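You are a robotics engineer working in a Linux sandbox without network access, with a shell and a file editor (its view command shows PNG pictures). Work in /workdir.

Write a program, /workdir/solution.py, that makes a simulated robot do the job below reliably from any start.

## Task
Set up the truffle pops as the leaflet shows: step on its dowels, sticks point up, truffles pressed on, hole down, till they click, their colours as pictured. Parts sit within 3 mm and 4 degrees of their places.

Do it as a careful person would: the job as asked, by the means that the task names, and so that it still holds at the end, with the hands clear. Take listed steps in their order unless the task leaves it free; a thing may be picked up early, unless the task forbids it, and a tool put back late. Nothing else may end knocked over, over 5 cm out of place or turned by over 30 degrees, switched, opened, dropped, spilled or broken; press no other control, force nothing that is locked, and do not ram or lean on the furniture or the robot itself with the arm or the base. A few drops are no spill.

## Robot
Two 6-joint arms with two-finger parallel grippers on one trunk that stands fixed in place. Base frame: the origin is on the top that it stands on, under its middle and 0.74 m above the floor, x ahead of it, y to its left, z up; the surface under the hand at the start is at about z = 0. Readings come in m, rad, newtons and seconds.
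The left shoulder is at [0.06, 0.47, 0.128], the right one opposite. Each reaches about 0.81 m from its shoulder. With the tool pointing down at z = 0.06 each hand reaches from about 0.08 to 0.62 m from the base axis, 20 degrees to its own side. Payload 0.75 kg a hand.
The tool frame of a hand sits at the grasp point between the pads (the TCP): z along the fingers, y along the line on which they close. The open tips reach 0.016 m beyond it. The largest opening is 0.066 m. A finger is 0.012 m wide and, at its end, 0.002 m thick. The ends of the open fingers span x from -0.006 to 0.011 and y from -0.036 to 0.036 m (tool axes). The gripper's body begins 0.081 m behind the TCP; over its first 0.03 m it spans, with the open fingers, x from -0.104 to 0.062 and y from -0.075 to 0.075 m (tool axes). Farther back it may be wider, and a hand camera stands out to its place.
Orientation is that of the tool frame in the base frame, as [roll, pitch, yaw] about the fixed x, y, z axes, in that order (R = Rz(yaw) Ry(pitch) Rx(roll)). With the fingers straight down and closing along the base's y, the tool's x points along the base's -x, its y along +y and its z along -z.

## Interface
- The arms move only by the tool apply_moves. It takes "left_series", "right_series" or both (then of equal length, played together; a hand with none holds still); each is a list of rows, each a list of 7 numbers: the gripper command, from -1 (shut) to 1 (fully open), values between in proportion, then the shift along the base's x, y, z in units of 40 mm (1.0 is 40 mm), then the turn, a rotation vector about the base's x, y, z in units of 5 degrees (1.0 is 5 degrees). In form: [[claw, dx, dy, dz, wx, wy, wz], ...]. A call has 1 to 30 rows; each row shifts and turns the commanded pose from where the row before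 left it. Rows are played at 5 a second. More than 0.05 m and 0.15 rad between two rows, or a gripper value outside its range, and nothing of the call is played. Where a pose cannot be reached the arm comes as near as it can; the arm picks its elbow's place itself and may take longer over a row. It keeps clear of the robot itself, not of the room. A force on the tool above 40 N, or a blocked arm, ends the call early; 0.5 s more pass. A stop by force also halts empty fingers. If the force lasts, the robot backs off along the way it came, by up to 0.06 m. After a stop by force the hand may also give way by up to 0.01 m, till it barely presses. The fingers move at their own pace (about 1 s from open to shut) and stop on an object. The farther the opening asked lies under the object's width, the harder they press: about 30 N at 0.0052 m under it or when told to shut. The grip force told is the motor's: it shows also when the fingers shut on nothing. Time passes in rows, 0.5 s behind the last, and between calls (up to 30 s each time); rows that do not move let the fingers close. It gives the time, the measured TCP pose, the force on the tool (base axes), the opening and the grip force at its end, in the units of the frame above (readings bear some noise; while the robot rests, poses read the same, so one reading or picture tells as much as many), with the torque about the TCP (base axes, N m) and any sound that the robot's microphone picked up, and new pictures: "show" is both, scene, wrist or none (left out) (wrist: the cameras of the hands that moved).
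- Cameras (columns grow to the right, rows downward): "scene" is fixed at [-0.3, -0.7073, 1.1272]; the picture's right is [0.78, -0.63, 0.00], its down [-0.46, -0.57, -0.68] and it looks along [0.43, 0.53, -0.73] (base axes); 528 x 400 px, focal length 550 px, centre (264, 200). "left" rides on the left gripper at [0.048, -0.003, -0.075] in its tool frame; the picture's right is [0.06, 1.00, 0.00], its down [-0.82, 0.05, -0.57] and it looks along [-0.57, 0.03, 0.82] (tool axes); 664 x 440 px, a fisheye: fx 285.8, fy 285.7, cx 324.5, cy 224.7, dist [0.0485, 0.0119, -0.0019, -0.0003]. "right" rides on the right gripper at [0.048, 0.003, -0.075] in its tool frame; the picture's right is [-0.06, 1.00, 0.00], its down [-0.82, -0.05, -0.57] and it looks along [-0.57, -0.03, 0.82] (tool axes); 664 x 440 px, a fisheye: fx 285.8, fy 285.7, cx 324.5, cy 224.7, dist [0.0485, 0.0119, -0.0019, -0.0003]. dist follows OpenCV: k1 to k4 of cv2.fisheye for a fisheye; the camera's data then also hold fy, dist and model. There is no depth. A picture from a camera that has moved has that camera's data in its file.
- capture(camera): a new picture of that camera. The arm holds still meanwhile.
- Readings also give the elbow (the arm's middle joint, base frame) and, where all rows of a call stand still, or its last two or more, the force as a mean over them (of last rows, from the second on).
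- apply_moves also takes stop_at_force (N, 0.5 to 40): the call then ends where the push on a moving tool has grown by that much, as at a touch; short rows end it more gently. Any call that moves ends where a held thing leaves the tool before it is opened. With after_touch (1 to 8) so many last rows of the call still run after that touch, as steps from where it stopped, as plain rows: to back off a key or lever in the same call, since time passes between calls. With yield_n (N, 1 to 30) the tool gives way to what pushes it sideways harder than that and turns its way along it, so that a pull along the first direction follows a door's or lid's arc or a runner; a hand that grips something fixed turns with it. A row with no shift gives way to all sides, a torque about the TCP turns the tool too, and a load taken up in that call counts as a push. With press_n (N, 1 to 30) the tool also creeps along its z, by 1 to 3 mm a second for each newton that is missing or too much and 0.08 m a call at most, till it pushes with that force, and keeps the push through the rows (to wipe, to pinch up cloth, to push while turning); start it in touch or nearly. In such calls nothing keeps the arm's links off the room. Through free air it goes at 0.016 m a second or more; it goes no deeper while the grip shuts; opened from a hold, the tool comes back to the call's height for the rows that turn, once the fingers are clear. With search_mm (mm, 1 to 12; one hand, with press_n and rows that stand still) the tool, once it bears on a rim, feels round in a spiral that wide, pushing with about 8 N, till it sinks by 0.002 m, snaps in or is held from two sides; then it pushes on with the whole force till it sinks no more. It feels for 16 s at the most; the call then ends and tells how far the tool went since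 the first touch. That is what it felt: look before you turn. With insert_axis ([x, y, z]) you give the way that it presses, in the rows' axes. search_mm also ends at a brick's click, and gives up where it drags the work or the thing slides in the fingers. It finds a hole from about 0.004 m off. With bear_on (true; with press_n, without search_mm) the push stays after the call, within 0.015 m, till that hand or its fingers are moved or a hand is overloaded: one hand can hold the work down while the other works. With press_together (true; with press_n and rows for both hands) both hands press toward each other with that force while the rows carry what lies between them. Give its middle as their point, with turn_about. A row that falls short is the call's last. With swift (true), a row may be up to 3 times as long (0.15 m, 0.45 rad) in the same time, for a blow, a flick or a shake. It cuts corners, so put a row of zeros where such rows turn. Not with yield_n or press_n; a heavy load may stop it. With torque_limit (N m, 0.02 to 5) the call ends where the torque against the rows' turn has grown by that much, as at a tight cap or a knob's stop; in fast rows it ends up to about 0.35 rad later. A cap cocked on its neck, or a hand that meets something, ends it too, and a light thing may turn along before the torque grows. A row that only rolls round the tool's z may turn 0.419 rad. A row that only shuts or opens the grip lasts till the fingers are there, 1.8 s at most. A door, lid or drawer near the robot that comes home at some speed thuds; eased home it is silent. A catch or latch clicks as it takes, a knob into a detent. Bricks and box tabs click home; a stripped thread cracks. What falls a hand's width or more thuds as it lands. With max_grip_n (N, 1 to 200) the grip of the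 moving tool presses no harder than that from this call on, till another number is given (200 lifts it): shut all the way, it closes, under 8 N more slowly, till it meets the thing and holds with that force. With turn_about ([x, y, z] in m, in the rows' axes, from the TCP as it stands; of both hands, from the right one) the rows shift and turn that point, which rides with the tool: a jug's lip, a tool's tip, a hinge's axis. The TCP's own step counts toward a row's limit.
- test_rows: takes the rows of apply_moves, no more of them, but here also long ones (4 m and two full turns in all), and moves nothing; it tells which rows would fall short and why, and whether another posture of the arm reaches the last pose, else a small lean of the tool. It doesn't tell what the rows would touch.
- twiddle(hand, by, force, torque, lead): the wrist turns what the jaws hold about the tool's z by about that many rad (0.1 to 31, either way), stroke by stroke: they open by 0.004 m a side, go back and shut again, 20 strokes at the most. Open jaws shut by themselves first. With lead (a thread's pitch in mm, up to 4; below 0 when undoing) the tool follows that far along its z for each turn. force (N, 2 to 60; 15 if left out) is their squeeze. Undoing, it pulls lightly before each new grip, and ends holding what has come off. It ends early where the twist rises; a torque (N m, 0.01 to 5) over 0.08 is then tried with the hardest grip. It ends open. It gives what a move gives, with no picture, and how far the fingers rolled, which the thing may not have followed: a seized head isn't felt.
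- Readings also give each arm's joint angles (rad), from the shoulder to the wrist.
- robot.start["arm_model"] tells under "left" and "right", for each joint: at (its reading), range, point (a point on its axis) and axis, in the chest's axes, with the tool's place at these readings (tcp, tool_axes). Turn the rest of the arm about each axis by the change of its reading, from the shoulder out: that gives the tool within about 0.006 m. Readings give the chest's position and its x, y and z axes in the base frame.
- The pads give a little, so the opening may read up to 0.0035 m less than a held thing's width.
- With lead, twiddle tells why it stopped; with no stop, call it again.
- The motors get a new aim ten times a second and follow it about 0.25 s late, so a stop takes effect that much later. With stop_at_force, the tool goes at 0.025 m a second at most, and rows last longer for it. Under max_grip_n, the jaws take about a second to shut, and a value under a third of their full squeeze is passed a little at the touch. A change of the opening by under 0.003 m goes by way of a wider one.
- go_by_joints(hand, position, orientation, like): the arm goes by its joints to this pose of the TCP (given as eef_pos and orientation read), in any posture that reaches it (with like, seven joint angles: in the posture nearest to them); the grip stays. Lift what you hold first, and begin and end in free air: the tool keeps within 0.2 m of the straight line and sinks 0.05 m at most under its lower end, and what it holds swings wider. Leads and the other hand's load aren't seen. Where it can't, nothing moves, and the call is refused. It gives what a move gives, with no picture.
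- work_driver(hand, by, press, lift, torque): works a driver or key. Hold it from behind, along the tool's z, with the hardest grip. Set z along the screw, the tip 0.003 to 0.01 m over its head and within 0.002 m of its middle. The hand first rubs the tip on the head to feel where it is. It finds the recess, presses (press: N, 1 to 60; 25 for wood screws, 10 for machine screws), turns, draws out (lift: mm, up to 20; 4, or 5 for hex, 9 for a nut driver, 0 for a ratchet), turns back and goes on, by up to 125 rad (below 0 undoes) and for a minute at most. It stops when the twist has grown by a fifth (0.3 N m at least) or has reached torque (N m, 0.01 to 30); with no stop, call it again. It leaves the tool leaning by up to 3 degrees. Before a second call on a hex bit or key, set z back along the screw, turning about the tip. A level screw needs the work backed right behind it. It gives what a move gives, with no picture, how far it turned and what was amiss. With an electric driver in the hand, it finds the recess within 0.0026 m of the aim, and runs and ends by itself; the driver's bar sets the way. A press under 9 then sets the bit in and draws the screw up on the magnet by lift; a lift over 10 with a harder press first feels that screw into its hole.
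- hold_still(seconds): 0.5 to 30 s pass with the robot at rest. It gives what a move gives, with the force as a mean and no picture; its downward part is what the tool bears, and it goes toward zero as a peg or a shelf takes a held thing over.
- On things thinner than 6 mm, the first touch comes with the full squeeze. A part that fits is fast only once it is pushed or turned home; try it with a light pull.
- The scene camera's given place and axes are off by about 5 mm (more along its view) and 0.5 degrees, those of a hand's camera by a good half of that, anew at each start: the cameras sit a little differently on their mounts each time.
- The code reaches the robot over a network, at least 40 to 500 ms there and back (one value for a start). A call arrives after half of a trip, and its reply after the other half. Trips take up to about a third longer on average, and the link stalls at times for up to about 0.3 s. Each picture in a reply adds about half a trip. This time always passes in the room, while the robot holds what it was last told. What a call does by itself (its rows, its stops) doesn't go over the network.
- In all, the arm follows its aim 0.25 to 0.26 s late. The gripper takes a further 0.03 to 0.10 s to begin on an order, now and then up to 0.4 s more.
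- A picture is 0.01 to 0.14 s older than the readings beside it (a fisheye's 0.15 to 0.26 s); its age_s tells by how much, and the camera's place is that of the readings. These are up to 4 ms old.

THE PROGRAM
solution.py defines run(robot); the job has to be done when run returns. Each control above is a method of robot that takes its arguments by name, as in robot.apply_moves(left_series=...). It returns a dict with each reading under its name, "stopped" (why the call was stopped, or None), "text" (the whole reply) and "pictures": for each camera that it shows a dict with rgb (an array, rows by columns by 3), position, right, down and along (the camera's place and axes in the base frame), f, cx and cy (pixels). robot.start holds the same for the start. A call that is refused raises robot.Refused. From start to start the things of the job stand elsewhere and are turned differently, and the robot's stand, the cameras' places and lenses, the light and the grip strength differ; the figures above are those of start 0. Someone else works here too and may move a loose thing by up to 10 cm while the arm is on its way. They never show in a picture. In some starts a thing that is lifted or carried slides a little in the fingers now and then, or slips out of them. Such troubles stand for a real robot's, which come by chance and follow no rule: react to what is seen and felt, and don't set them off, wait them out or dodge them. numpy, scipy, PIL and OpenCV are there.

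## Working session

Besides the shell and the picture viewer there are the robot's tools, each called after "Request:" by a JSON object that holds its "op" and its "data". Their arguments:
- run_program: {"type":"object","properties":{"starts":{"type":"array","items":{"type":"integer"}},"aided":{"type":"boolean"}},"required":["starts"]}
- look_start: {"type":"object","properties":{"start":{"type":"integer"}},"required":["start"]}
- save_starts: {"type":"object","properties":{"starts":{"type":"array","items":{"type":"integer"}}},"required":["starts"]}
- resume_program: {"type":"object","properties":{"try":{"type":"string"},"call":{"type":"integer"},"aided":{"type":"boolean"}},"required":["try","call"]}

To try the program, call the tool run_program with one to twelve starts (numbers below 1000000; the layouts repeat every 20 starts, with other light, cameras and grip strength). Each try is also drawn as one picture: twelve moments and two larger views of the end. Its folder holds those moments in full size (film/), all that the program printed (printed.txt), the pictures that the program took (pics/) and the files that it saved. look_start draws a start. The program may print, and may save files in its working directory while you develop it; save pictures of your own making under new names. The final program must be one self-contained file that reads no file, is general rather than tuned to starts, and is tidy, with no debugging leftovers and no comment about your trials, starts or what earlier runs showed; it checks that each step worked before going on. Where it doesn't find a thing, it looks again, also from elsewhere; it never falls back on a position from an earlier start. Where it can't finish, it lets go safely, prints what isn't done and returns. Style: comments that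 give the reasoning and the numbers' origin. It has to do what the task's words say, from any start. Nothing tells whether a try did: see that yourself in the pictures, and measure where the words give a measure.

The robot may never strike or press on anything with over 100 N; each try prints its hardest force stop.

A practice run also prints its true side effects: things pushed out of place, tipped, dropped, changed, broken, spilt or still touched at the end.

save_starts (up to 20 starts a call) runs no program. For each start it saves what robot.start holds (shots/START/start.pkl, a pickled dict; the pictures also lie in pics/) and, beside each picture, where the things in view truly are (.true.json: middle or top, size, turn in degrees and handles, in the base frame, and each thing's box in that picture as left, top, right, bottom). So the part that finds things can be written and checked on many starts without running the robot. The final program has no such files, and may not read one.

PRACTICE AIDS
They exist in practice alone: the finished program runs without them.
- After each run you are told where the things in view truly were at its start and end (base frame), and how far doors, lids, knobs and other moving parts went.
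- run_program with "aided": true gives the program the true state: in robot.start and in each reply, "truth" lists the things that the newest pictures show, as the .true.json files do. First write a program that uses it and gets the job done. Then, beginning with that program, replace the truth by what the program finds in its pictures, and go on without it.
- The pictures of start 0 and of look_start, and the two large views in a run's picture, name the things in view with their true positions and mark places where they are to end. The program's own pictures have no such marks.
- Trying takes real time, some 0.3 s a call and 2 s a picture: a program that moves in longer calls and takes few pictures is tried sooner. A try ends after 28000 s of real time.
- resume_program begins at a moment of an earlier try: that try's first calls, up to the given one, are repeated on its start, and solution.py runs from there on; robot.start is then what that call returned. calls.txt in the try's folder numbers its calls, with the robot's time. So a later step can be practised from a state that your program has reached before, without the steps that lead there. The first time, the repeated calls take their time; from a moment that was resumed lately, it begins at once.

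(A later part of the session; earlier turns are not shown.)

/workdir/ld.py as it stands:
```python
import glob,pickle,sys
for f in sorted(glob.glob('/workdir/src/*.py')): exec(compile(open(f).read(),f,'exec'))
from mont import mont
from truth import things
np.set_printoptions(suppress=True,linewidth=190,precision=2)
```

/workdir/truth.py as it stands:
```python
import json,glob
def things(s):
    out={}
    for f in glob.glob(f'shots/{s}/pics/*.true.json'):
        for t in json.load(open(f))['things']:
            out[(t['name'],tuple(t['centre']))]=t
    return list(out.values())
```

```bash
cd /workdir && cat src/90_job.py | head -330
```

```text
# ---------------------------------------------------------------------------
# The job, in the leaflet's order
# ---------------------------------------------------------------------------

# So many steps may pass without a part being fitted. A truffle that lies hole up takes ten: it
# is turned in three goes, passed to the other hand and pressed on.
PATIENCE = 24


def best_of(plans, failure):
    """The plan with the highest merit, without that first item."""
    best = max(plans, key=lambda plan: plan[0], default=NO_WAY)
    if best[0] == -np.inf:
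        raise Setback(failure)
    say('   merit', mm(best[0]))  #DEV
    return best[1:]


class Job(Handling):
    def __init__(self, robot):
        super().__init__(robot)
        self.surveyed = self.checked = False
        self.upset = self.stray = False  # after a setback; after a truffle has fallen

    @staticmethod
    def due(done):
        """The places that come next: the step's row is finished before the lower one."""
        missing = [place for place in range(len(PLACES)) if place not in done]
        return [place for place in missing if place // 4 == missing[0] // 4]

    # -- the step -------------------------------------------------------------

    def turn_for_step(self, arm, hold):
        return self.best_turn(arm, self.blocks["stand"] @ STEP_SEAT, hold, Load.OPENING["step"],
                              self.obstacles(but=["step"]), (0, np.pi))

    def plan_step(self):
        plans, obstacles = [], self.obstacles(but=["step"])
        for arm, lean, aside in itertools.product(self.arms, (10, 0, 20, 30, 40, -15), (0, 0.012, -0.012, 0.024, -0.024)):
            hold = Load.hold("step", lean) @ pose(X * aside)
            merit, spin = self.best_turn(arm, self.blocks["step"], hold, Load.OPENING["step"], obstacles, (0, np.pi))
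            plans.append((merit + self.turn_for_step(arm, hold)[0] - 0.3 * abs(aside), arm, spin, hold))
        return best_of(plans, "no hand can bring the step to the stand")

    def fit_step(self):
        arm = self.carrier("step")
        if arm is None:
            arm, spin, hold = self.plan_step()

            def follow():
                self.watch(arm, "step")
                self.belief.touched("step", 0.5)
                return self.blocks["step"]

            self.pick(arm, "step", self.blocks["step"], spin @ inv(hold), follow)
            del self.blocks["step"]
            self.lift(arm, 0.01)
        spin, = best_of([self.turn_for_step(arm, arm.load.frame)], "the dowels are out of reach")

        def seat():
            return self.blocks["stand"] @ STEP_SEAT @ spin

        self.hover(arm, seat, 0.07)
        arm.go(raised(seat(), DOWEL_HEIGHT + 0.02) @ inv(arm.load.frame), pace=0.012)
        self.push_home(arm, seat, DOWEL_HEIGHT)
        self.let_go(arm)
        self.step_on = True
        self.belief.touched("stand", 2)
        self.watch(arm, "stand")

    # -- the sticks -----------------------------------------------------------

    def turn_for_stick(self, arm, hole, hold):
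        return self.best_turn(arm, self.socket(*hole), hold, Load.OPENING["stick"],
                              self.obstacles(but=[hole]), watching=hole[0])

    def plan_stick(self):
        """Which hand takes which stick, and for which place; those far from the holder first.

        Where no hand reaches both the holder and a place, a stick is moved on to it from
        another hole of its row. A straight arm or a steep lean, which aim less well, come last.
        """
        holder = self.blocks["holder"][:3, 3]
        feeder = min(self.arms, key=lambda arm: norm(holder - arm.chain.shoulder))

        def far(place):
            return norm(self.pop(place)[:3, 3] - feeder.chain.shoulder)

        places = sorted(self.due(self.filled["stand"]), key=far, reverse=True)
        slots = [("holder", slot) for slot in sorted(self.filled["holder"])]
        rounds = ((5, 15, 25, 35), 0.003), ((-8, 5, 15, 25, 35, 43, 50), -np.inf)
        for (leans, least), place, moving_on in itertools.product(rounds, places, (False, True)):
            sources = slots
            if moving_on:
                sources = [("stand", p) for p in self.filled["stand"] if p // 4 == place // 4 and far(p) < far(place)]
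            plans = []
            for arm, lean in itertools.product(self.arms, leans):
                hold = Load.hold("stick", lean)
                planting = self.turn_for_stick(arm, ("stand", place), hold)[0]
                for source in sources[:2] + sources[2:][-2:] if planting > least else ():
                    merit, spin = self.turn_for_stick(arm, source, hold)
                    if merit > least - 0.008:  # taking needs less precision
                        plans.append((merit + planting, arm, source, spin @ inv(hold), place))
            if plans:
                return best_of(plans, "")
        raise Setback("no stick can be brought to the stand")

    def take_stick(self):
        arm, (name, index), way, place = self.plan_stick()
        say('STICK', arm.hand, name, index, '->', place, 'lean', round(angle(way[:3, 2], -UP) / DEG))  #DEV

        def follow():
            self.watch(arm, name)
            say('     socket', tr('stick', carry(self.socket(name, index), UP * .05)))  #DEV
            return self.socket(name, index)

        try:
            self.pick(arm, "stick", self.socket(name, index), way, follow)
        finally:
            if arm.opening < Load.WIDTH["stick"][1]:  # it is taken, or it wasn't there
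                self.filled[name].discard(index)
        # The fingers have drawn it into the plane between them; its point shows how it leans there.
        foot, along = arm.load.frame[:3, 3] * [1, 0, 1], arm.load.frame[:3, 2] * [1, 0, 1]
        guess = inv(arm.mount) @ pose(foot, axes_along(unit(along)))
        ranges = (0.05, 20), (0.012, 3), (0, 0)
        arm.load.frame = arm.mount @ Stick(arm.view, guess, DEPTH[name] / 2, ranges, DEPTH[name], shaded=True).pose
        say('   leans', (turn_of((inv(arm.mount @ guess) @ arm.load.frame)[:3, :3]) / DEG).round(1), tl(arm))  #DEV
        self.lift(arm, DEPTH[name] + 0.004)
        self.belief.touched(name)
        return arm, [place]

    def plant_stick(self):
        arm, places = self.carrier("stick"), self.due(self.filled["stand"])
        if arm is None:
            arm, places = self.take_stick()
        spin, place = best_of([(*self.turn_for_stick(arm, ("stand", place), arm.load.frame), place) for place in places],
                              "the stick can't be brought to a hole")

        def seat():
            return self.socket("stand", place) @ spin

        self.hover(arm, seat, DEPTH["stand"] + 0.05)
        arm.go(raised(seat(), DEPTH["stand"] + 0.015) @ inv(arm.load.frame), pace=0.012)
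        self.push_home(arm, seat, DEPTH["stand"])
        self.filled["stand"].add(place)
        self.let_go(arm)
        self.belief.touched("stand")
        self.watch(arm, "stand")
        self.point_of(arm, place)

    def point_of(self, arm, place):
        """How far the point of a stick, which leans in its loose hole, is off its place."""
        socket = inv(arm.view.frame) @ self.socket("stand", place)
        stick = Stick(arm.view, socket, DEPTH["stand"] / 2, ((0.07, 20), (0.07, 20), (0, 0)), DEPTH["stand"])
        offset = carry(inv(socket) @ stick.pose, UP * STICK_LENGTH) - UP * STICK_LENGTH
        say('   point', place, mm(offset), round(stick.sides, 2), round(stick.point, 2), tr('stick', carry(arm.view.frame @ stick.pose, UP * .05))); note('point', arm.view, T=stick.pose, T0=socket)  #DEV
        if stick.sides < 0.12:
            if np.any(angle(arm.view.holes(), carry(socket, UP * DEPTH["stand"])) < DEG):  # the hole is empty
                self.filled["stand"].discard(place)
            raise Setback(f"no stick is seen upright at place {place + 1}")
        return offset

    # -- the truffles ---------------------------------------------------------

    def turn_for_pop(self, arm, place, hold):
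        """The hand may lean so far only as its camera still sees the point from the side."""
        hole = -hold[:3, 2]
        if angle(hole, UP) > 34 * DEG or hole[0] < -0.1:
            return NO_WAY
        return self.best_turn(arm, self.pop(place), hold, Load.OPENING["truffle"],
                              self.obstacles(but=[("stand", place)]), watching="stand")

    def handiness(self, arm, place):
        """The merit that this arm has at a place with a well-gripped truffle."""
        return max(self.turn_for_pop(arm, place, Load.hold("truffle", lean))[0] for lean in (12, 28))

    @staticmethod
    def downward(hole, share=1.0):
        """The tool direction nearest to a held truffle's hole that can face the board."""
        lean = share * np.clip(np.arctan2(hole[0], hole[2]), -36 * DEG, 46 * DEG)
        return unit(np.array([np.sin(lean), share * np.clip(hole[1], -0.2, 0.2), np.cos(lean)]))

    def plan_truffle(self, arms, truffle, place, rims=()):
        """The grip that brings a truffle on its stick at once, or else rights it furthest."""
        obstacles = np.concatenate([self.obstacles(but=[truffle]), beads(rims, 0)])
        groups = [ALL_ROUND]
        if 30 * DEG < angle(truffle.hole, -UP) < 160 * DEG:  # it can only be swung about the closing line
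            groups = [[heading(truffle.hole) + by] for by in ALL_ROUND if abs(np.sin(by)) < 0.8]
        plans = []
        for arm, lean, turns in itertools.product(arms, (-36, -25, -10, 5, 12, 20, 28, 38, 46), groups):
            hold = Load.hold("truffle", lean)
            merit, spin = self.best_turn(arm, pose(truffle.middle), hold, Load.OPENING["truffle"], obstacles, turns)
            if spin is not None:
                way = spin @ inv(hold)
                hole = way[:3, :3].T @ truffle.hole
                onward = self.turn_for_pop(arm, place, pose(hold[:3, 3], axes_along(-hole)))[0]
                plans.append((merit + max(onward, -0.02 - 0.03 * angle(hole, self.downward(hole))), arm, way))
        return best_of(plans, f"no hand can take the {truffle.flavour} truffle")

    @staticmethod
    def rims_near(arm, truffle):
        """Points on the tray's rim or the board's edge beside a truffle, at fingertip height."""
        view = arm.view
        points = truffle.middle + grid((0.04, 16), (0.04, 16), (0, 0)) - UP * 0.007
        rays, middle = (inv(arm.tool)[:3, :3] @ (p - view.frame[:3, 3]).T for p in (points, truffle.middle))
        clear = angle(rays.T, middle) > 1.25 * TRUFFLE_RADIUS / norm(middle)
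        clear &= -rays[0] < 0.4 * rays[2]  # short of the fingertips
        pixels = view.pixels(points)
        return points[clear & view.shows(pixels, 8) & (sample(view.roughness(), pixels) > 0.035)] - UP * 0.005

    def find_truffle(self, place):
        """A loose truffle of the place's flavour, looked for all over the bench if none is known."""
        def fitting():
            return [truffle for truffle in self.truffles if truffle.flavour == self.flavours[place]]

        if not fitting() and not self.search(fitting):
            raise Setback(f"no {self.flavours[place]} truffle is to be seen")
        return min(fitting(), key=lambda truffle: (truffle.misses, -truffle.middle[1]))

    def forget(self, truffle):
        self.truffles = [other for other in self.truffles if other is not truffle]

    def take_truffle(self, place):
        truffle = self.find_truffle(place)
        truffle.misses += 1
        arm, _ = self.plan_truffle(self.arms, truffle, place)
        arm.set_grip(Load.OPENING["truffle"])
        self.peer(arm, truffle.middle, 0.18)
        self.note_truffles(arm.view)

        def follow():
            ball = Ball(arm.view, carry(inv(arm.view.frame), truffle.middle), 25)
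            if ball.cover < 0.3 or ball.flavour != truffle.flavour:
                self.forget(truffle)
                raise Setback(f"the {truffle.flavour} truffle isn't where it was")
            truffle.middle, hole = carry(arm.view.frame, ball.middle), ball.hole(arm.view)
            if hole is not None:
                truffle.hole = arm.view.frame[:3, :3] @ hole
            say('     ball', mm(truffle.middle), round(norm(ball.middle), 3), round(ball.cover, 2), 'dark', round(ball.darkness, 2), 'tilt', round(angle(truffle.hole, -UP) / DEG), tr('truffle', truffle.middle))  #DEV
            return pose(truffle.middle)

        follow()
        note('rims', arm.view, middle=truffle.middle, rims=self.rims_near(arm, truffle))  #DEV
        _, way = self.plan_truffle([arm], truffle, place, self.rims_near(arm, truffle))
        say('TRUFFLE', arm.hand, truffle.flavour, '->', place, 'lean', round(np.arctan2(-way[2, 0], -way[2, 2]) / DEG))  #DEV
        self.pick(arm, "truffle", pose(truffle.middle), way, follow)
        self.forget(truffle)
        arm.load.frame[:3, :3] = axes_along(arm.tool[:3, :3].T @ -truffle.hole)
        arm.load.flavour = truffle.flavour
        lay = arm.tool @ arm.load.frame
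        self.lift(arm, 0.01)
        if arm.load.frame[2, 3] > 0.010:  # it has slid to the fingertips: better grip it anew
            self.set_down(arm, lay)

    def find_hole(self, arm):
        """Show the held truffle to the other hand's camera: its underside, then its flanks.

        The hands meet midway between the shoulders, above the finished pops. If the hole
        doesn't show, a finger covers it. Gives whether it was seen.
        """
        other, side, load = self.other(arm), arm.side, arm.load
        meeting, axes = np.array([0.32, 0.05 * side, 0.26]), tool_axes(side * 90 * DEG, 55 * DEG)
        outlook = pose(meeting + [0, -0.165 * side, -0.035] - axes @ other.mount[:3, 3], axes)
        self.park(other)
        other.set_grip(WIDEST)
        for lean, spin in ((70, 0), (25, 0), (25, 180)):
            shown = pose(meeting, tool_axes(-side * 85 * DEG, lean * DEG)) @ spun(spin * DEG)
            if lean == 70:
                self.travel(arm, shown)
                self.travel(other, outlook, look=True)
            else:
                arm.go(*arm.chain.swing(arm.tool, shown)[1:])
                other.look()
            arm.look()
            self.check_load(arm)
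            for eye in (other, arm):
                ball = Ball(eye.view, (inv(eye.camera) @ arm.tool @ load.frame)[:3, 3], 30)
                hole = ball.hole(eye.view) if ball.cover > 0.4 else None
                say('   hole', eye.hand, spin, round(ball.cover, 2), getattr(ball, 'darkness', None), tl(arm)); note('hole', eye.view, middle=(arm.tool @ load.frame)[:3, 3])  #DEV
                if hole is not None:
                    hole = (inv(arm.tool) @ eye.camera)[:3, :3] @ hole
                    say('   hole off', (turn_of(turn_between(-load.frame[:3, 2], hole)) / DEG).round(1), 'tilt', round(angle(arm.tool[:3, :3] @ hole, -UP) / DEG))  #DEV
                    hole = spoil(hole)  #DEV
                    load.frame[:3, :3] = axes_along(-hole)
                    load.skin = Skin(arm.view, inv(arm.mount) @ load.frame)
                    return True
        load.frame[:3, :3] = axes_along(Y * np.copysign(1, load.frame[1, 2]))
        return False

    def plan_rest(self, arm, place):
        """A flat free spot for a held truffle, handy for the arm that is to take it from there."""
        hole, obstacles = -arm.load.frame[:3, 2], self.obstacles()
        taker = arm
        if place is not None and angle(hole, self.downward(hole)) < 20 * DEG:
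            taker = max(self.arms, key=lambda arm: self.handiness(arm, place))
        spots = SPOTS[self.flat] + UP * 0.015
        room = KDTree(obstacles[:, :2]).query(spots[:, :2])[0]
        awkward = np.abs(norm(spots - taker.chain.shoulder, axis=1) - 0.4) + 0.3 * np.abs(spots[:, 1])
        order = [i for i in np.argsort(awkward - 3 * np.minimum(room, 0.09)) if room[i] > 0.045]
        for share, spot in itertools.product((1.0, 0.7, 0.3), spots[order]):
            hold = pose(arm.load.frame[:3, 3], axes_along(-self.downward(hole, share)))
            merit, spin = self.best_turn(arm, pose(spot), hold, Load.OPENING["truffle"], obstacles)
            if merit > 0:
                return pose(spot) @ spin @ inv(hold) @ arm.load.frame
        raise Setback("there is no room to lay the truffle down")

    def lay_down(self, arm, place=None):
        """Lay a held truffle down with its hole as low as can be, to be gripped anew."""
        rest, load = self.plan_rest(arm, place), arm.load
        say('LAY', mm(rest[:3, 3]), 'tilt', round(angle(rest[:3, 2], UP) / DEG))  #DEV
        self.park(self.other(arm))
        self.travel(arm, raised(rest, 0.05) @ inv(load.frame), look=True)
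        self.check_load(arm)
        self.set_down(arm, rest)

    def set_down(self, arm, rest):
        """Lower a truffle till it sinks no more, be it on tray, board or counter, and let go."""
        load = arm.load
        arm.go(raised(rest, 0.018) @ inv(load.frame), pace=0.012)
        arm.sink(0.008, look=False)
        for _ in range(10):
            before = arm.reading[2, 3]
            arm.sink(0.004, look=False)
            if before - arm.reading[2, 3] < 0.0015 and (arm.tool @ load.frame)[2, 3] < rest[2, 3] + 0.008:
                break
        lying = arm.tool @ load.frame
        say('   laid', mm(lying[:3, 3]), arm.force, tl(arm))  #DEV
        hole = -UP if angle(lying[:3, 2], UP) < 22 * DEG else -lying[:3, 2]  # it tips onto the hole's rim
```

```bash
cd /workdir && cat src/90_job.py | tail -n +331; cat dev.py; cat lg.sh; cat sub.py
```

```text
        self.truffles.append(Truffle(lying[:3, 3], load.flavour, hole))
        self.truffles[-1].misses = -1  # it is the one to go on with
        self.let_go(arm)
        say('   lies', tr('truffle', lying[:3, 3]))  #DEV

    def press(self, arm, place, spin):
        """Set the held truffle on the point of a stick and press it till it clicks."""
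        def seat(offset=(0, 0, 0)):
            return self.pop(place) @ pose(offset) @ spin

        load, facing = arm.load, arm.load.frame[:3, 2]
        self.hover(arm, seat, 0.06)
        point, clicks = self.point_of(arm, place), arm.clicks
        if load.skin is None or angle(facing, load.frame[:3, 2]) > 4 * DEG:
            return  # it has turned on the way, so the hand needs a new plan
        arm.go(raised(seat(point), 0.03) @ inv(load.frame), pace=0.012)
        height = self.thread(arm, lambda: seat(point), TRUFFLE_RADIUS)
        # It clicks under a light push once it is square on the stick. If it isn't, the fingers
        # let it find its own way there and then take hold again.
        for newtons in (1.5, 3, 4, 7):
            if angle((arm.tool @ load.frame)[:3, 2], UP) > 10 * DEG or newtons > 2:
                self.loosen(arm)
                height = self.height_over(arm, seat, 0)
            if arm.clicks == clicks:
                arm.sink(max(height, 0), newtons)
                height = self.height_over(arm, seat, 0)
            if arm.clicks > clicks:
                break
            if height < -0.004 or newtons == 7:  # beside the stick, or stuck on it
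                raise Setback("the truffle doesn't click")
        self.topped.add(place)
        self.let_go(arm)
        self.belief.touched("stand")
        self.watch(arm, "stand")
        say('   POP', place, tr('truffle', self.pop(place)[:3, 3]))  #DEV

    @staticmethod
    def loosen(arm):
        """Open the fingers for a moment round a truffle that is on its stick."""
        arm.ease()
        arm.set_grip(arm.opening + 0.008)
        say('   LOOSE')  #DEV
        arm.set_grip(0, look=True)
        arm.load.frame[:3, :3], arm.load.skin = axes_along(arm.tool[2, :3]), None

    def top_stick(self):
        place = max(self.due(self.topped), key=lambda place: self.pop(place)[1, 3])
        arm = self.carrier("truffle")
        if arm is None:
            self.take_truffle(place)
            return
        merit, spin = self.turn_for_pop(arm, place, arm.load.frame) if arm.load.skin or self.find_hole(arm) else NO_WAY
        awkward = merit < 0 and merit <= self.handiness(self.other(arm), place) - 0.008
        if awkward or arm.load.flavour != self.flavours[place]:
            self.lay_down(arm, place)
        else:
            self.press(arm, place, spin)

    # -- from start to end ------------------------------------------------------

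    def inspect(self):
        """Look at every pop once more; a place that has no truffle after all is done again."""
        def stands(view, place):
            ball = Ball(view, carry(inv(view.frame), self.pop(place)[:3, 3]), 20)
            # The holes' play lets a pop lean by 4 mm, and its size tells its height to about 5.
            near = norm(carry(view.frame, ball.middle) - self.pop(place)[:3, 3]) < 0.014
            say('     stands', place, round(ball.cover, 2), ball.flavour, mm(carry(view.frame, ball.middle) - self.pop(place)[:3, 3]))  #DEV
            return ball.cover > 0.3 and ball.flavour == self.flavours[place] and near

        unseen = set(self.topped)
        for swing, place in itertools.product((0, 50), (5, 2, 0, 7, 1, 6, 3, 4)):
            if place in unseen:
                arm = self.free_arm(self.pop(place)[:3, 3])
                self.peer(arm, self.pop(place)[:3, 3], 0.16, swing=swing)
                self.watch(arm, "stand")
                unseen = {other for other in unseen if not stands(arm.view, other)}
        self.topped -= unseen
        self.checked = not unseen

    def draw_back(self, arm):
        """Raise a hand clear of the work, from wherever a setback has left it."""
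        arm.ease()
        if arm.load and not arm.load.fills(arm.opening):
            print(f"The {arm.load.kind} has slipped out of the {arm.hand} hand.")
            self.stray |= arm.load.kind == "truffle"
            arm.load = None
        if arm.load is None and arm.grip < -0.9:
            arm.set_grip(arm.opening + 0.014)
        if arm.tool[2, 3] < 0.19:
            arm.go(raised(arm.tool, 0.03), pace=0.005, free=False)
            arm.go(self.lifted(arm, arm.tool, 0.21), pace=0.02)

    def recover(self):
        """After a setback: get the hands clear and look afresh at what is still needed."""
        for arm in self.arms:
            self.draw_back(arm)
        if self.surveyed:
            self.locate("stand")
            if not self.step_on and not self.carrier("step"):
                self.locate("step")
            elif self.filled["holder"]:
                self.locate("holder")
        if self.stray:
            self.search(lambda: len(self.truffles) + len(self.topped) >= len(PLACES))
        self.upset = self.stray = False

    def advance(self):
        if self.upset:
            self.recover()
        elif not self.surveyed:
            self.survey()
            self.surveyed = True
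            say('SURVEY', self.flavours, self.panel, len(self.truffles), self.flat.sum(), tr('stand', self.blocks['stand'][:3, 3]))  #DEV
        elif not self.step_on:
            self.fit_step()
        elif self.due(self.filled["stand"]) and self.carrier("truffle"):
            self.lay_down(self.carrier("truffle"))
        elif self.due(self.filled["stand"]):
            self.plant_stick()
        elif self.due(self.topped):
            self.top_stick()
        else:
            self.inspect()

    def undone(self):
        """What is still to do, in words."""
        words = [] if self.step_on else ["the step isn't on its dowels"]
        for part, done in (("stick", self.filled["stand"]), ("truffle", self.topped)):
            words += [f"place {place + 1} has no {part}" for place in range(len(PLACES)) if place not in done]
        return words + ([] if self.checked else ["the pops aren't checked"])

    def put_away(self, arm):
        """Lay down what can't be fitted: a stick goes back into the holder."""
        if arm.load.kind == "truffle":
            self.lay_down(arm)
            return
        if arm.load.kind == "stick":
            rests = [self.socket("holder", slot) for slot in set(range(len(SLOTS))) - self.filled["holder"]]
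        else:
            room = KDTree(self.obstacles()[:, :2]).query(SPOTS[:, :2])[0] * self.flat
            rests = [pose(SPOTS[i] + UP * SIZE["step"][2]) for i in np.argsort(-room)[:3]]
        spin, rest = best_of([(*self.best_turn(arm, rest, arm.load.frame, arm.opening, self.obstacles()), rest)
                              for rest in rests], f"there is nowhere to put the {arm.load.kind}")
        tool = rest @ spin @ inv(arm.load.frame)
        self.travel(arm, raised(tool, 0.04), look=True)
        if arm.load.kind == "stick":
            self.watch(arm, "holder")
        arm.come_down(raised(tool, 0.03), trust=0.8)
        arm.come_down(raised(tool, 0.03), trust=0.5)
        arm.sink(0.03)
        self.let_go(arm)

    def finish(self):
        """Leave both hands empty, open and clear of the work."""
        for arm in sorted(self.arms, key=lambda arm: arm.tool[2, 3]):
            self.draw_back(arm)
        for arm in self.arms:
            if arm.load:
                self.put_away(arm)
            self.park(arm)


def run(robot):
    robot = begin(robot)  #DEV
    job = Job(robot)
    job = resumed(job)  #DEV
    least, idle = len(job.undone()), 0
    while job.undone() and idle < PATIENCE:
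        if ckpt(job): break  #DEV
        try:
            job.advance()
        except Setback as setback:
            print(f"Setback: {setback}.")
            say('SETBACK', setback)  #DEV
            job.upset = True
        least, idle = (len(job.undone()), 0) if len(job.undone()) < least else (least, idle + 1)
    for _ in range(3):
        try:
            job.finish()
            break
        except Setback as setback:
            print(f"Setback: {setback}.")
    print("Not done: " + "; ".join(job.undone()) + "." if job.undone() else "The truffle pops are set up.")
    say('END', job.checked, job.filled, job.topped, 'cpu', time.process_time())  #DEV
# ---- dev hooks ----
import pickle, time, os, sys, traceback
cv2.setNumThreads(1)
np.set_printoptions(suppress=True, linewidth=200, precision=3)
mm = lambda v: (np.asarray(v) * 1000).round(1)
class DevRobot:
    def __init__(s, robot):
        s.r = robot; s.start = robot.start; s.Refused = robot.Refused; s.n = 0; s.t = 0; s.truth = {}; s.last = robot.start; s.pics = []
    def __getattr__(s, name):
        def f(**kw):
            r = getattr(s.r, name)(**kw); s.n += 1; s.t = r.get('t', s.t); s.last = r
            if 'truth' in r: s.truth = r['truth']
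            for c, p in (r.get('pictures') or {}).items():
                p['id'] = f'{s.n:04d}_{c}'; os.makedirs('im', exist_ok=True)
                cv2.imwrite(f'im/{p["id"]}.jpg', np.asarray(p['rgb'])[..., ::-1], [cv2.IMWRITE_JPEG_QUALITY, 97, cv2.IMWRITE_JPEG_SAMPLING_FACTOR, cv2.IMWRITE_JPEG_SAMPLING_FACTOR_444])
            x = [l for l in r['text'].split('\n') if not l.startswith(('left_', 'right_', 'chest', 't:', 'taken', 'left joints', 'right joints', 'truth'))]
            if x: say('   >>', ' | '.join(x)[:260])
            return r
        return f
DR = None
LOGF = None
def say(*a):
    global LOGF
    if LOGF is None: LOGF = open('log.txt', 'w')
    print(f'[{DR.n} {DR.t:.0f}]', *a, file=LOGF, flush=True)
def tr(name, near):
    c = [t for t in DR.truth if name in t['name']]
    if not c: return None
    t = min(c, key=lambda t: norm(t['centre'] - near))
    return f"TRUE d{mm(t['centre'] - near)} z{t['centre'][2]} yaw{t['yaw']} tilt{t['tilt']}" if norm(t['centre'] - near) < .03 else None
def note(tag, view, **kw):
    with open('notes.pkl', 'ab') as f: pickle.dump(dict(tag=tag, id=view.id, frame=view.frame, cast=view.cast, lens=view.lens, **kw), f)
_vi = View.__init__
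def _v(s, p, *a): _vi(s, p, *a); s.id = p.get('id'); s.lens = {k: v for k, v in p.items() if k != 'rgb'}
View.__init__ = _v
_bf = Belief.fit
def _f(s, arm, view, name, shape):
    F = _bf(s, arm, view, name, shape)
    say(f'      fit {arm.hand[0]} {name} e{F.edge_count} h{F.hole_count} s{F.surprise:.1f}', mm(F.change[:3]), (F.change[3:] / DEG).round(1))
    return F
Belief.fit = _f
def tl(arm):
    l = arm.load; return tr(l.kind, carry(arm.tool @ l.frame, UP * {'step': -.015, 'stick': .05, 'truffle': 0}[l.kind]))
RESUME = None; STOP = lambda job: False
class P_(pickle.Pickler):
    def persistent_id(s, o):
        if isinstance(o, DevRobot): return 'robot'
        if isinstance(o, type) and globals().get(o.__name__) is o and o.__module__ == Arm.__module__: return 'c' + o.__name__
class U_(pickle.Unpickler):
    def persistent_load(s, i): return DR if i == 'robot' else None if i == 'none' else globals()[i[1:]]
View.__getstate__ = lambda s: {k: s.__dict__[k] for k in ('focal', 'centre', 'dist', 'size', 'frame')}
def ckpt(job):
    os.makedirs('ck', exist_ok=True)
    with open(f'ck/{DR.n}.pkl', 'wb') as f: P_(f).dump((job, DR.n))
    return STOP(job)
def begin(robot):
    global DR
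    DR = DevRobot(robot)
    if RESUME: Job.__init__ = lambda s, r: None
    return DR
def resumed(job):
    if RESUME: job, DR.n = U_(open('/workdir/runs/' + RESUME, 'rb')).load()
    return job
SPOIL = []
def spoil(hole):
    if not SPOIL: return hole
    v = SPOIL.pop(0); say('SPOIL', v); return turn(np.array(v) * DEG) @ hole
#!/bin/bash
# lg.sh run from to
awk -v a=$2 -v b=$3 '{n=substr($1,2)+0} n>=a && n<=b' runs/$1/log.txt | grep -v "${4:- fit }" | cut -c1-150 | sed 's/  */ /g'
def sub(f,a,b):
    s=open(f).read();assert s.count(a)==1,(f,a,s.count(a));open(f,'w').write(s.replace(a,b))
def span(f,a,b,new):
    s=open(f).read();assert s.count(a)==1,(f,a,s.count(a));i=s.index(a);j=s.index(b,i+len(a)) if b else len(s);open(f,'w').write(s[:i]+new+s[j:])
```

View /workdir/start0/pics/000_scene.png

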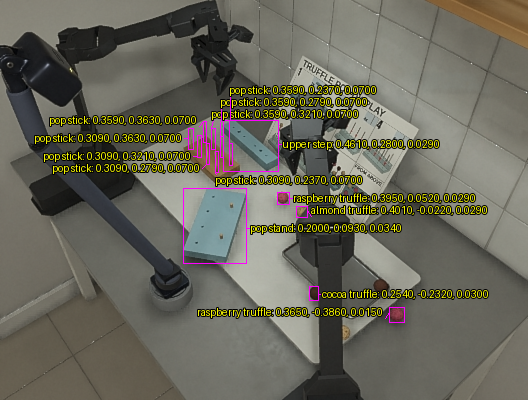

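```bash
cd /workdir; cat nv.py mont.py plan.py; ls runs | tail -30; ls shots | head -30; cat shots/0/pics/*scene*.true.json | head -60
```

```text
from ld import *
def notes(run):
    f=open(f'runs/{run}/notes.pkl','rb');N=[]
    try:
        while 1:N.append(pickle.load(f))
    except EOFError:pass
    for n in N:n['run']=run
    return N
def V(n):
    s=int(n['run'].split('start')[1]);cam=n['id'].split('_')[1]
    p=dict(n.get('lens') or pickle.load(open(f'shots/{s}/start.pkl','rb'))['pictures'][cam]);p['rgb']=cv2.imread(f"runs/{n['run']}/im/{n['id']}.jpg")[...,::-1]
    v=View(p,n.get('cast'));v.frame=n['frame'];return v
def crop(v,c,r=50,k=4,marks=(),im=None):
    im=v.raw[...,::-1] if im is None else im
    M=np.array([[k,0,k*(r-c[0])],[0,k,k*(r-c[1])]],float);o=cv2.warpAffine(np.ascontiguousarray(im),M,(int(2*r*k),int(2*r*k)),flags=cv2.INTER_CUBIC)
    for p,col in marks:
        for q in np.reshape(p,(-1,2)):cv2.circle(o,tuple((M@np.r_[q,1]).round().astype(int).tolist()),1,col,-1)
    return o
class U_(pickle.Unpickler):
    def persistent_load(s, i): return None if i in('robot','none') else G[i[1:]]
import ld;G=ld.__dict__;G['say']=print;G['mm']=mm=lambda v:(np.asarray(v)*1000).round(1);G['note']=G['tr']=G['tl']=lambda *a,**k:None
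def load(p):return U_(open('runs/'+p,'rb')).load()[0]
def draw(v,frame,shape,k=2,im=None,col=(0,0,255)):
    if im is None: im=cv2.resize(v.raw[...,::-1],None,fx=k,fy=k,interpolation=cv2.INTER_CUBIC)
    ol,h=shape(inv(frame)[:3,3]);P=[s[0]+t*(s[1]-s[0]) for S in ol.values() for s in S for t in np.linspace(0,1,int(norm(s[1]-s[0])/.004)+2)]+list(h)
    for p in v.project(carry(frame,P)):cv2.circle(im,(int(round(p[0]*k+(k-1)/2)),int(round(p[1]*k+(k-1)/2))),1,col,-1)
    return im
import sys,cv2,numpy as np,os
def mont(ims,cols,out,scale=1,labels=None):
    o=[]
    for i,im in enumerate(ims):
        if isinstance(im,str):
            l=os.path.basename(im); im=cv2.imread(im)
        else: l=''
        if labels: l=str(labels[i])
        im=cv2.resize(im,None,fx=scale,fy=scale,interpolation=cv2.INTER_CUBIC if scale>1 else cv2.INTER_AREA) if scale!=1 else im.copy()
        cv2.putText(im,l,(4,14),0,0.45,(0,255,255),1); o.append(im)
    h=max(i.shape[0] for i in o);w=max(i.shape[1] for i in o)
    o=[cv2.copyMakeBorder(i,0,h-i.shape[0],0,w-i.shape[1],0) for i in o]
    while len(o)%cols:o.append(o[0]*0)
    cv2.imwrite(out,np.vstack([np.hstack(o[i:i+cols]) for i in range(0,len(o),cols)]))
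if __name__=='__main__':
    mont(sys.argv[3:],int(sys.argv[1]),'/workdir/v/m.png',float(sys.argv[2]))
from nv import *
import time
G['say']=lambda *a:M.append(a[1]) if a[0]=='   merit' else None
for s in map(int,sys.argv[1:]) if sys.argv[1:] else range(20):
    class R:start=pickle.load(open(f'shots/{s}/start.pkl','rb'))
    j=Job(R);T=things(s);M=[];t0=time.process_time();o=[]
    for t in T:
        c=np.array(t['centre'])
        for n in('stand','step'):
            if n in t['name']:j.blocks[n]=pose([*c[:2],TOP_Z[n]])@spun(t['yaw']*DEG)
        if 'truffle' in t['name']:j.truffles.append(Truffle(c,t['name'].split()[0]))
    j.blocks['holder']=pose([*np.mean([t['centre'][:2] for t in T if 'stick' in t['name']],0),.044])@spun(np.pi/2)
    j.panel=np.array([max(j.blocks['holder'][0,3]+.2,max(t.middle[0] for t in j.truffles)+.05,j.blocks['step'][0,3]+.07),-.1,.058])
    j.flat=(SPOTS[:,1]>-.08)&(SPOTS[:,0]>.2)
    try:
        a,sp,h=j.plan_step();o.append(f'step {a.hand[0]}{angle(h[:3,2],-UP)/DEG:.0f}({M[-1]:.0f})')
    except Setback as e:o.append(str(e))
    del j.blocks['step'];j.step_on=True
    try:
        while j.due(j.filled['stand']) and len(o)<20:
            a,(n,i),w,p=j.plan_stick();j.filled[n].discard(i);j.filled['stand'].add(p);o.append(f'{a.hand[0]}{n[0]}{i}>{p}/{angle(w[:3,2],-UP)/DEG:.0f}({M[-1]:.0f})')
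    except Setback as e:o.append(str(e))
    o.append('\n     ');j.filled={'holder':set(),'stand':set(range(8))}
    while j.due(j.topped):
        p=max(j.due(j.topped),key=lambda p:j.pop(p)[1,3]);t=max(j.truffles,key=lambda t:t.middle[1],default=Truffle(np.array([.45,-.2,.029]),''))
        try:
          for k in range(3):
            a,w=j.plan_truffle(j.arms,t,p);j.truffles=[u for u in j.truffles if u is not t];a.load=Load('truffle',inv(w));m=j.turn_for_pop(a,p,inv(w))[0]
            o.append(f'{a.hand[0]}>{p}/{np.arctan2(-w[2,0],-w[2,2])/DEG:.0f}({M[-1]:.0f},{m*1000:.0f})')
            if m>-1:break
            t=Truffle(j.plan_rest(a,p)[:3,3],'')
        except Setback as e:o.append(str(e)+str(t.middle));j.truffles=[u for u in j.truffles if u is not t]
        j.topped.add(p)
    print(s,f'{time.process_time()-t0:.0f}s',*o,flush=True)
009_start5
009_start8
010_start0
010_start2
010_start4
010_start9
011_start4
012_start10
012_start4
013_start0
013_start1
013_start10
013_start14
013_start2
013_start3
013_start7
013_start9
014_start1
015_start23
015_start24
015_start25
015_start26
015_start27
015_start28
015_start29
015_start31
015_start32
015_start33
015_start34
015_start36
0
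1
10
11
12
13
14
15
16
17
18
19
2
3
4
5
6
7
8
9
{"time_s": 0.0, "things": [{"name": "pop stand", "centre": [0.2, 0.093, 0.034], "size": [0.22, 0.11, 0.04], "yaw": -141.0, "tilt": 0, "foot_top_z": [0.014, 0.054], "box": [183, 188, 246, 263]}, {"name": "upper step", "centre": [0.461, 0.28, 0.029], "size": [0.22, 0.044, 0.03], "yaw": 89.0, "tilt": 0, "foot_top_z": [0.014, 0.044], "box": [223, 120, 278, 171]}, {"name": "pop stick", "centre": [0.309, 0.363, 0.07], "size": [0.005, 0.005, 0.1], "yaw": -90.0, "tilt": 0, "foot_top_z": [0.02, 0.12], "box": [188, 128, 193, 149]}, {"name": "pop stick", "centre": [0.309, 0.321, 0.07], "size": [0.005, 0.005, 0.1], "yaw": -90.0, "tilt": 0, "foot_top_z": [0.02, 0.12], "box": [197, 135, 201, 157]}, {"name": "pop stick", "centre": [0.309, 0.279, 0.07], "size": [0.005, 0.005, 0.1], "yaw": -90.0, "tilt": 0, "foot_top_z": [0.02, 0.12], "box": [206, 143, 209, 164]}, {"name": "pop stick", "centre": [0.309, 0.237, 0.07], "size": [0.005, 0.005, 0.1], "yaw": -90.0, "tilt": 0, "foot_top_z": [0.02, 0.12], "box": [215, 151, 218, 172]}, {"name": "pop stick", "centre": [0.359, 0.363, 0.07], "size": [0.005, 0.005, 0.1], "yaw": -90.0, "tilt": 0, "foot_top_z": [0.02, 0.12], "box": [203, 121, 206, 142]}, {"name": "pop stick", "centre": [0.359, 0.321, 0.07], "size": [0.005, 0.005, 0.1], "yaw": -90.0, "tilt": 0, "foot_top_z": [0.02, 0.12], "box": [211, 128, 215, 149]}, {"name": "pop stick", "centre": [0.359, 0.279, 0.07], "size": [0.005, 0.005, 0.1], "yaw": -90.0, "tilt": 0, "foot_top_z": [0.02, 0.12], "box": [220, 136, 223, 157]}, {"name": "pop stick", "centre": [0.359, 0.237, 0.07], "size": [0.005, 0.005, 0.1], "yaw": -90.0, "tilt": 0, "foot_top_z": [0.02, 0.12], "box": [229, 143, 232, 165]}, {"name": "raspberry truffle", "centre": [0.365, -0.386, 0.015],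 "size": [0.033, 0.031, 0.031], "yaw": -128.0, "tilt": 0, "foot_top_z": [0.0, 0.031], "box": [389, 307, 404, 322]}, {"name": "cocoa truffle", "centre": [0.254, -0.232, 0.03], "size": [0.033, 0.031, 0.031], "yaw": -154.0, "tilt": 9, "foot_top_z": [0.012, 0.049], "box": [309, 286, 318, 300]}, {"name": "almond truffle", "centre": [0.401, -0.022, 0.029], "size": [0.033, 0.031, 0.031], "yaw": 13.0, "tilt": 0, "foot_top_z": [0.014, 0.045], "box": [296, 206, 307, 217]}, {"name": "raspberry truffle", "centre": [0.395, 0.052, 0.029], "size": [0.033, 0.031, 0.031], "yaw": -178.0, "tilt": 0, "foot_top_z": [0.014, 0.045], "box": [277, 192, 289, 204]}, {"name": "almond truffle", "centre": [0.445, -0.147, 0.029], "size": [0.033, 0.031, 0.031], "yaw": -86.0, "tilt": 0, "foot_top_z": [0.014, 0.045]}, {"name": "raspberry truffle", "centre": [0.381, -0.154, 0.033], "size": [0.033, 0.031, 0.031], "yaw": 136.0, "tilt": 0, "foot_top_z": [0.018, 0.049]}]}
```

```bash
cd /workdir && cat ld.py; cat t1.py; grep -h "doesn't go right" runs/015_start*/log.txt | wc -l; grep -n "SETBACK" runs/015_start*/log.txt | cut -c1-160 | awk -F: '{k=$1; c[k]++; if (c[k]<7) print}'
```

```text
import glob,pickle,sys
for f in sorted(glob.glob('/workdir/src/*.py')): exec(compile(open(f).read(),f,'exec'))
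from mont import mont
from truth import things
np.set_printoptions(suppress=True,linewidth=190,precision=2)
import re,glob,sys,numpy as np
np.set_printoptions(precision=1,suppress=True)
f=lambda s:np.array(s.split(),float)
for run in sorted(glob.glob(f'runs/{sys.argv[1]}_*')):
    log=open(run+'/log.txt').read();R=[]
    for b in log.split('STICK ')[1:]:
        b=b.split('TRUFFLE')[0]
        try:
            le=re.search(r'leans \[(.*?)\] TRUE d\[(.*?)\]',b);ov=re.findall(r'over \[(.*?)\].*?TRUE d\[(.*?)\]',b);pt=re.search(r'point.*?TRUE d\[(.*?)\]',b)
            mv=re.search(r'load moved \[(.*?)\] \[(.*?)\]',b.split('settle')[0])
            R.append([f(le[1])[1],f(le[2])[2],*(f(mv[1])[[0,2]] if mv else (0,0)),f(ov[0][1])[2],f(ov[1][0])[2],f(pt[1])[2]])
        except Exception:pass
    if R:print(run[-7:],len(R),'lean,zpick,movx,movz,zover,height,zpoint',np.mean(R,0),np.std(R,0),'missed',log.count('MISSED stick'),log.count('MISSED tru'),'loose',log.count('LOOSE'),'skin',log.count(' skin '),'lay',log.count('LAY'))
18
runs/015_start23/log.txt:441:[289 709] SETBACK the cocoa truffle isn't where it was
runs/015_start24/log.txt:367:[239 627] SETBACK the cocoa truffle isn't where it was
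runs/015_start24/log.txt:485:[325 877] SETBACK the cocoa truffle isn't where it was
runs/015_start24/log.txt:583:[446 1208] SETBACK the right arm fell short
runs/015_start24/log.txt:585:[449 1212] SETBACK the right arm fell short
runs/015_start24/log.txt:587:[452 1215] SETBACK the right arm fell short
runs/015_start24/log.txt:625:[500 1342] SETBACK the right arm fell short
runs/015_start25/log.txt:219:[140 385] SETBACK the stick doesn't go right down
runs/015_start25/log.txt:256:[163 451] SETBACK the stick doesn't go right down
runs/015_start25/log.txt:290:[185 514] SETBACK the stick doesn't go right down
runs/015_start25/log.txt:316:[203 566] SETBACK the stick doesn't go right down
runs/015_start25/log.txt:348:[224 627] SETBACK the stick doesn't go right down
runs/015_start25/log.txt:381:[245 689] SETBACK the stick doesn't go right down
runs/015_start26/log.txt:53:[27 89] SETBACK the stand isn't to be seen
runs/015_start26/log.txt:413:[248 662] SETBACK the right hand has no proper hold of the truffle
runs/015_start28/log.txt:139:[86 194] SETBACK the stick doesn't go right down
runs/015_start28/log.txt:347:[217 490] SETBACK the left hand missed the truffle
runs/015_start28/log.txt:355:[227 512] SETBACK the cocoa truffle isn't where it was
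runs/015_start28/log.txt:363:[235 531] SETBACK the cocoa truffle isn't where it was
runs/015_start28/log.txt:582:[497 1183] SETBACK no cocoa truffle is to be seen
runs/015_start28/log.txt:589:[514 1229] SETBACK no cocoa truffle is to be seen
runs/015_start29/log.txt:58:[21 78] SETBACK no hand can bring the step to the stand
runs/015_start29/log.txt:298:[159 377] SETBACK the stick doesn't go right down
runs/015_start29/log.txt:708:[500 1230] SETBACK the raspberry truffle isn't where it was
runs/015_start32/log.txt:200:[127 326] SETBACK the stick doesn't go right down
runs/015_start33/log.txt:298:[177 424] SETBACK stopped in row 13 (left hand): the held thing left the tool; the commanded pose is now the measured one
runs/015_start33/log.txt:305:[184 436] SETBACK no stick can be brought to the stand
runs/015_start33/log.txt:312:[187 441] SETBACK no stick can be brought to the stand
runs/015_start33/log.txt:319:[190 446] SETBACK no stick can be brought to the stand
runs/015_start33/log.txt:326:[193 451] SETBACK no stick can be brought to the stand
runs/015_start33/log.txt:333:[196 456] SETBACK no stick can be brought to the stand
runs/015_start34/log.txt:52:[40 133] SETBACK the step isn't where it was
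runs/015_start34/log.txt:80:[48 151] SETBACK no hand can bring the step to the stand
runs/015_start34/log.txt:100:[52 159] SETBACK no hand can bring the step to the stand
runs/015_start34/log.txt:153:[63 187] SETBACK no hand can bring the step to the stand
runs/015_start34/log.txt:173:[70 205] SETBACK no hand can bring the step to the stand
runs/015_start34/log.txt:237:[80 230] SETBACK no hand can bring the step to the stand
runs/015_start36/log.txt:86:[57 153] SETBACK the stick doesn't go right down
runs/015_start36/log.txt:122:[80 210] SETBACK the stick doesn't go right down
runs/015_start36/log.txt:154:[101 262] SETBACK the stick doesn't go right down
```

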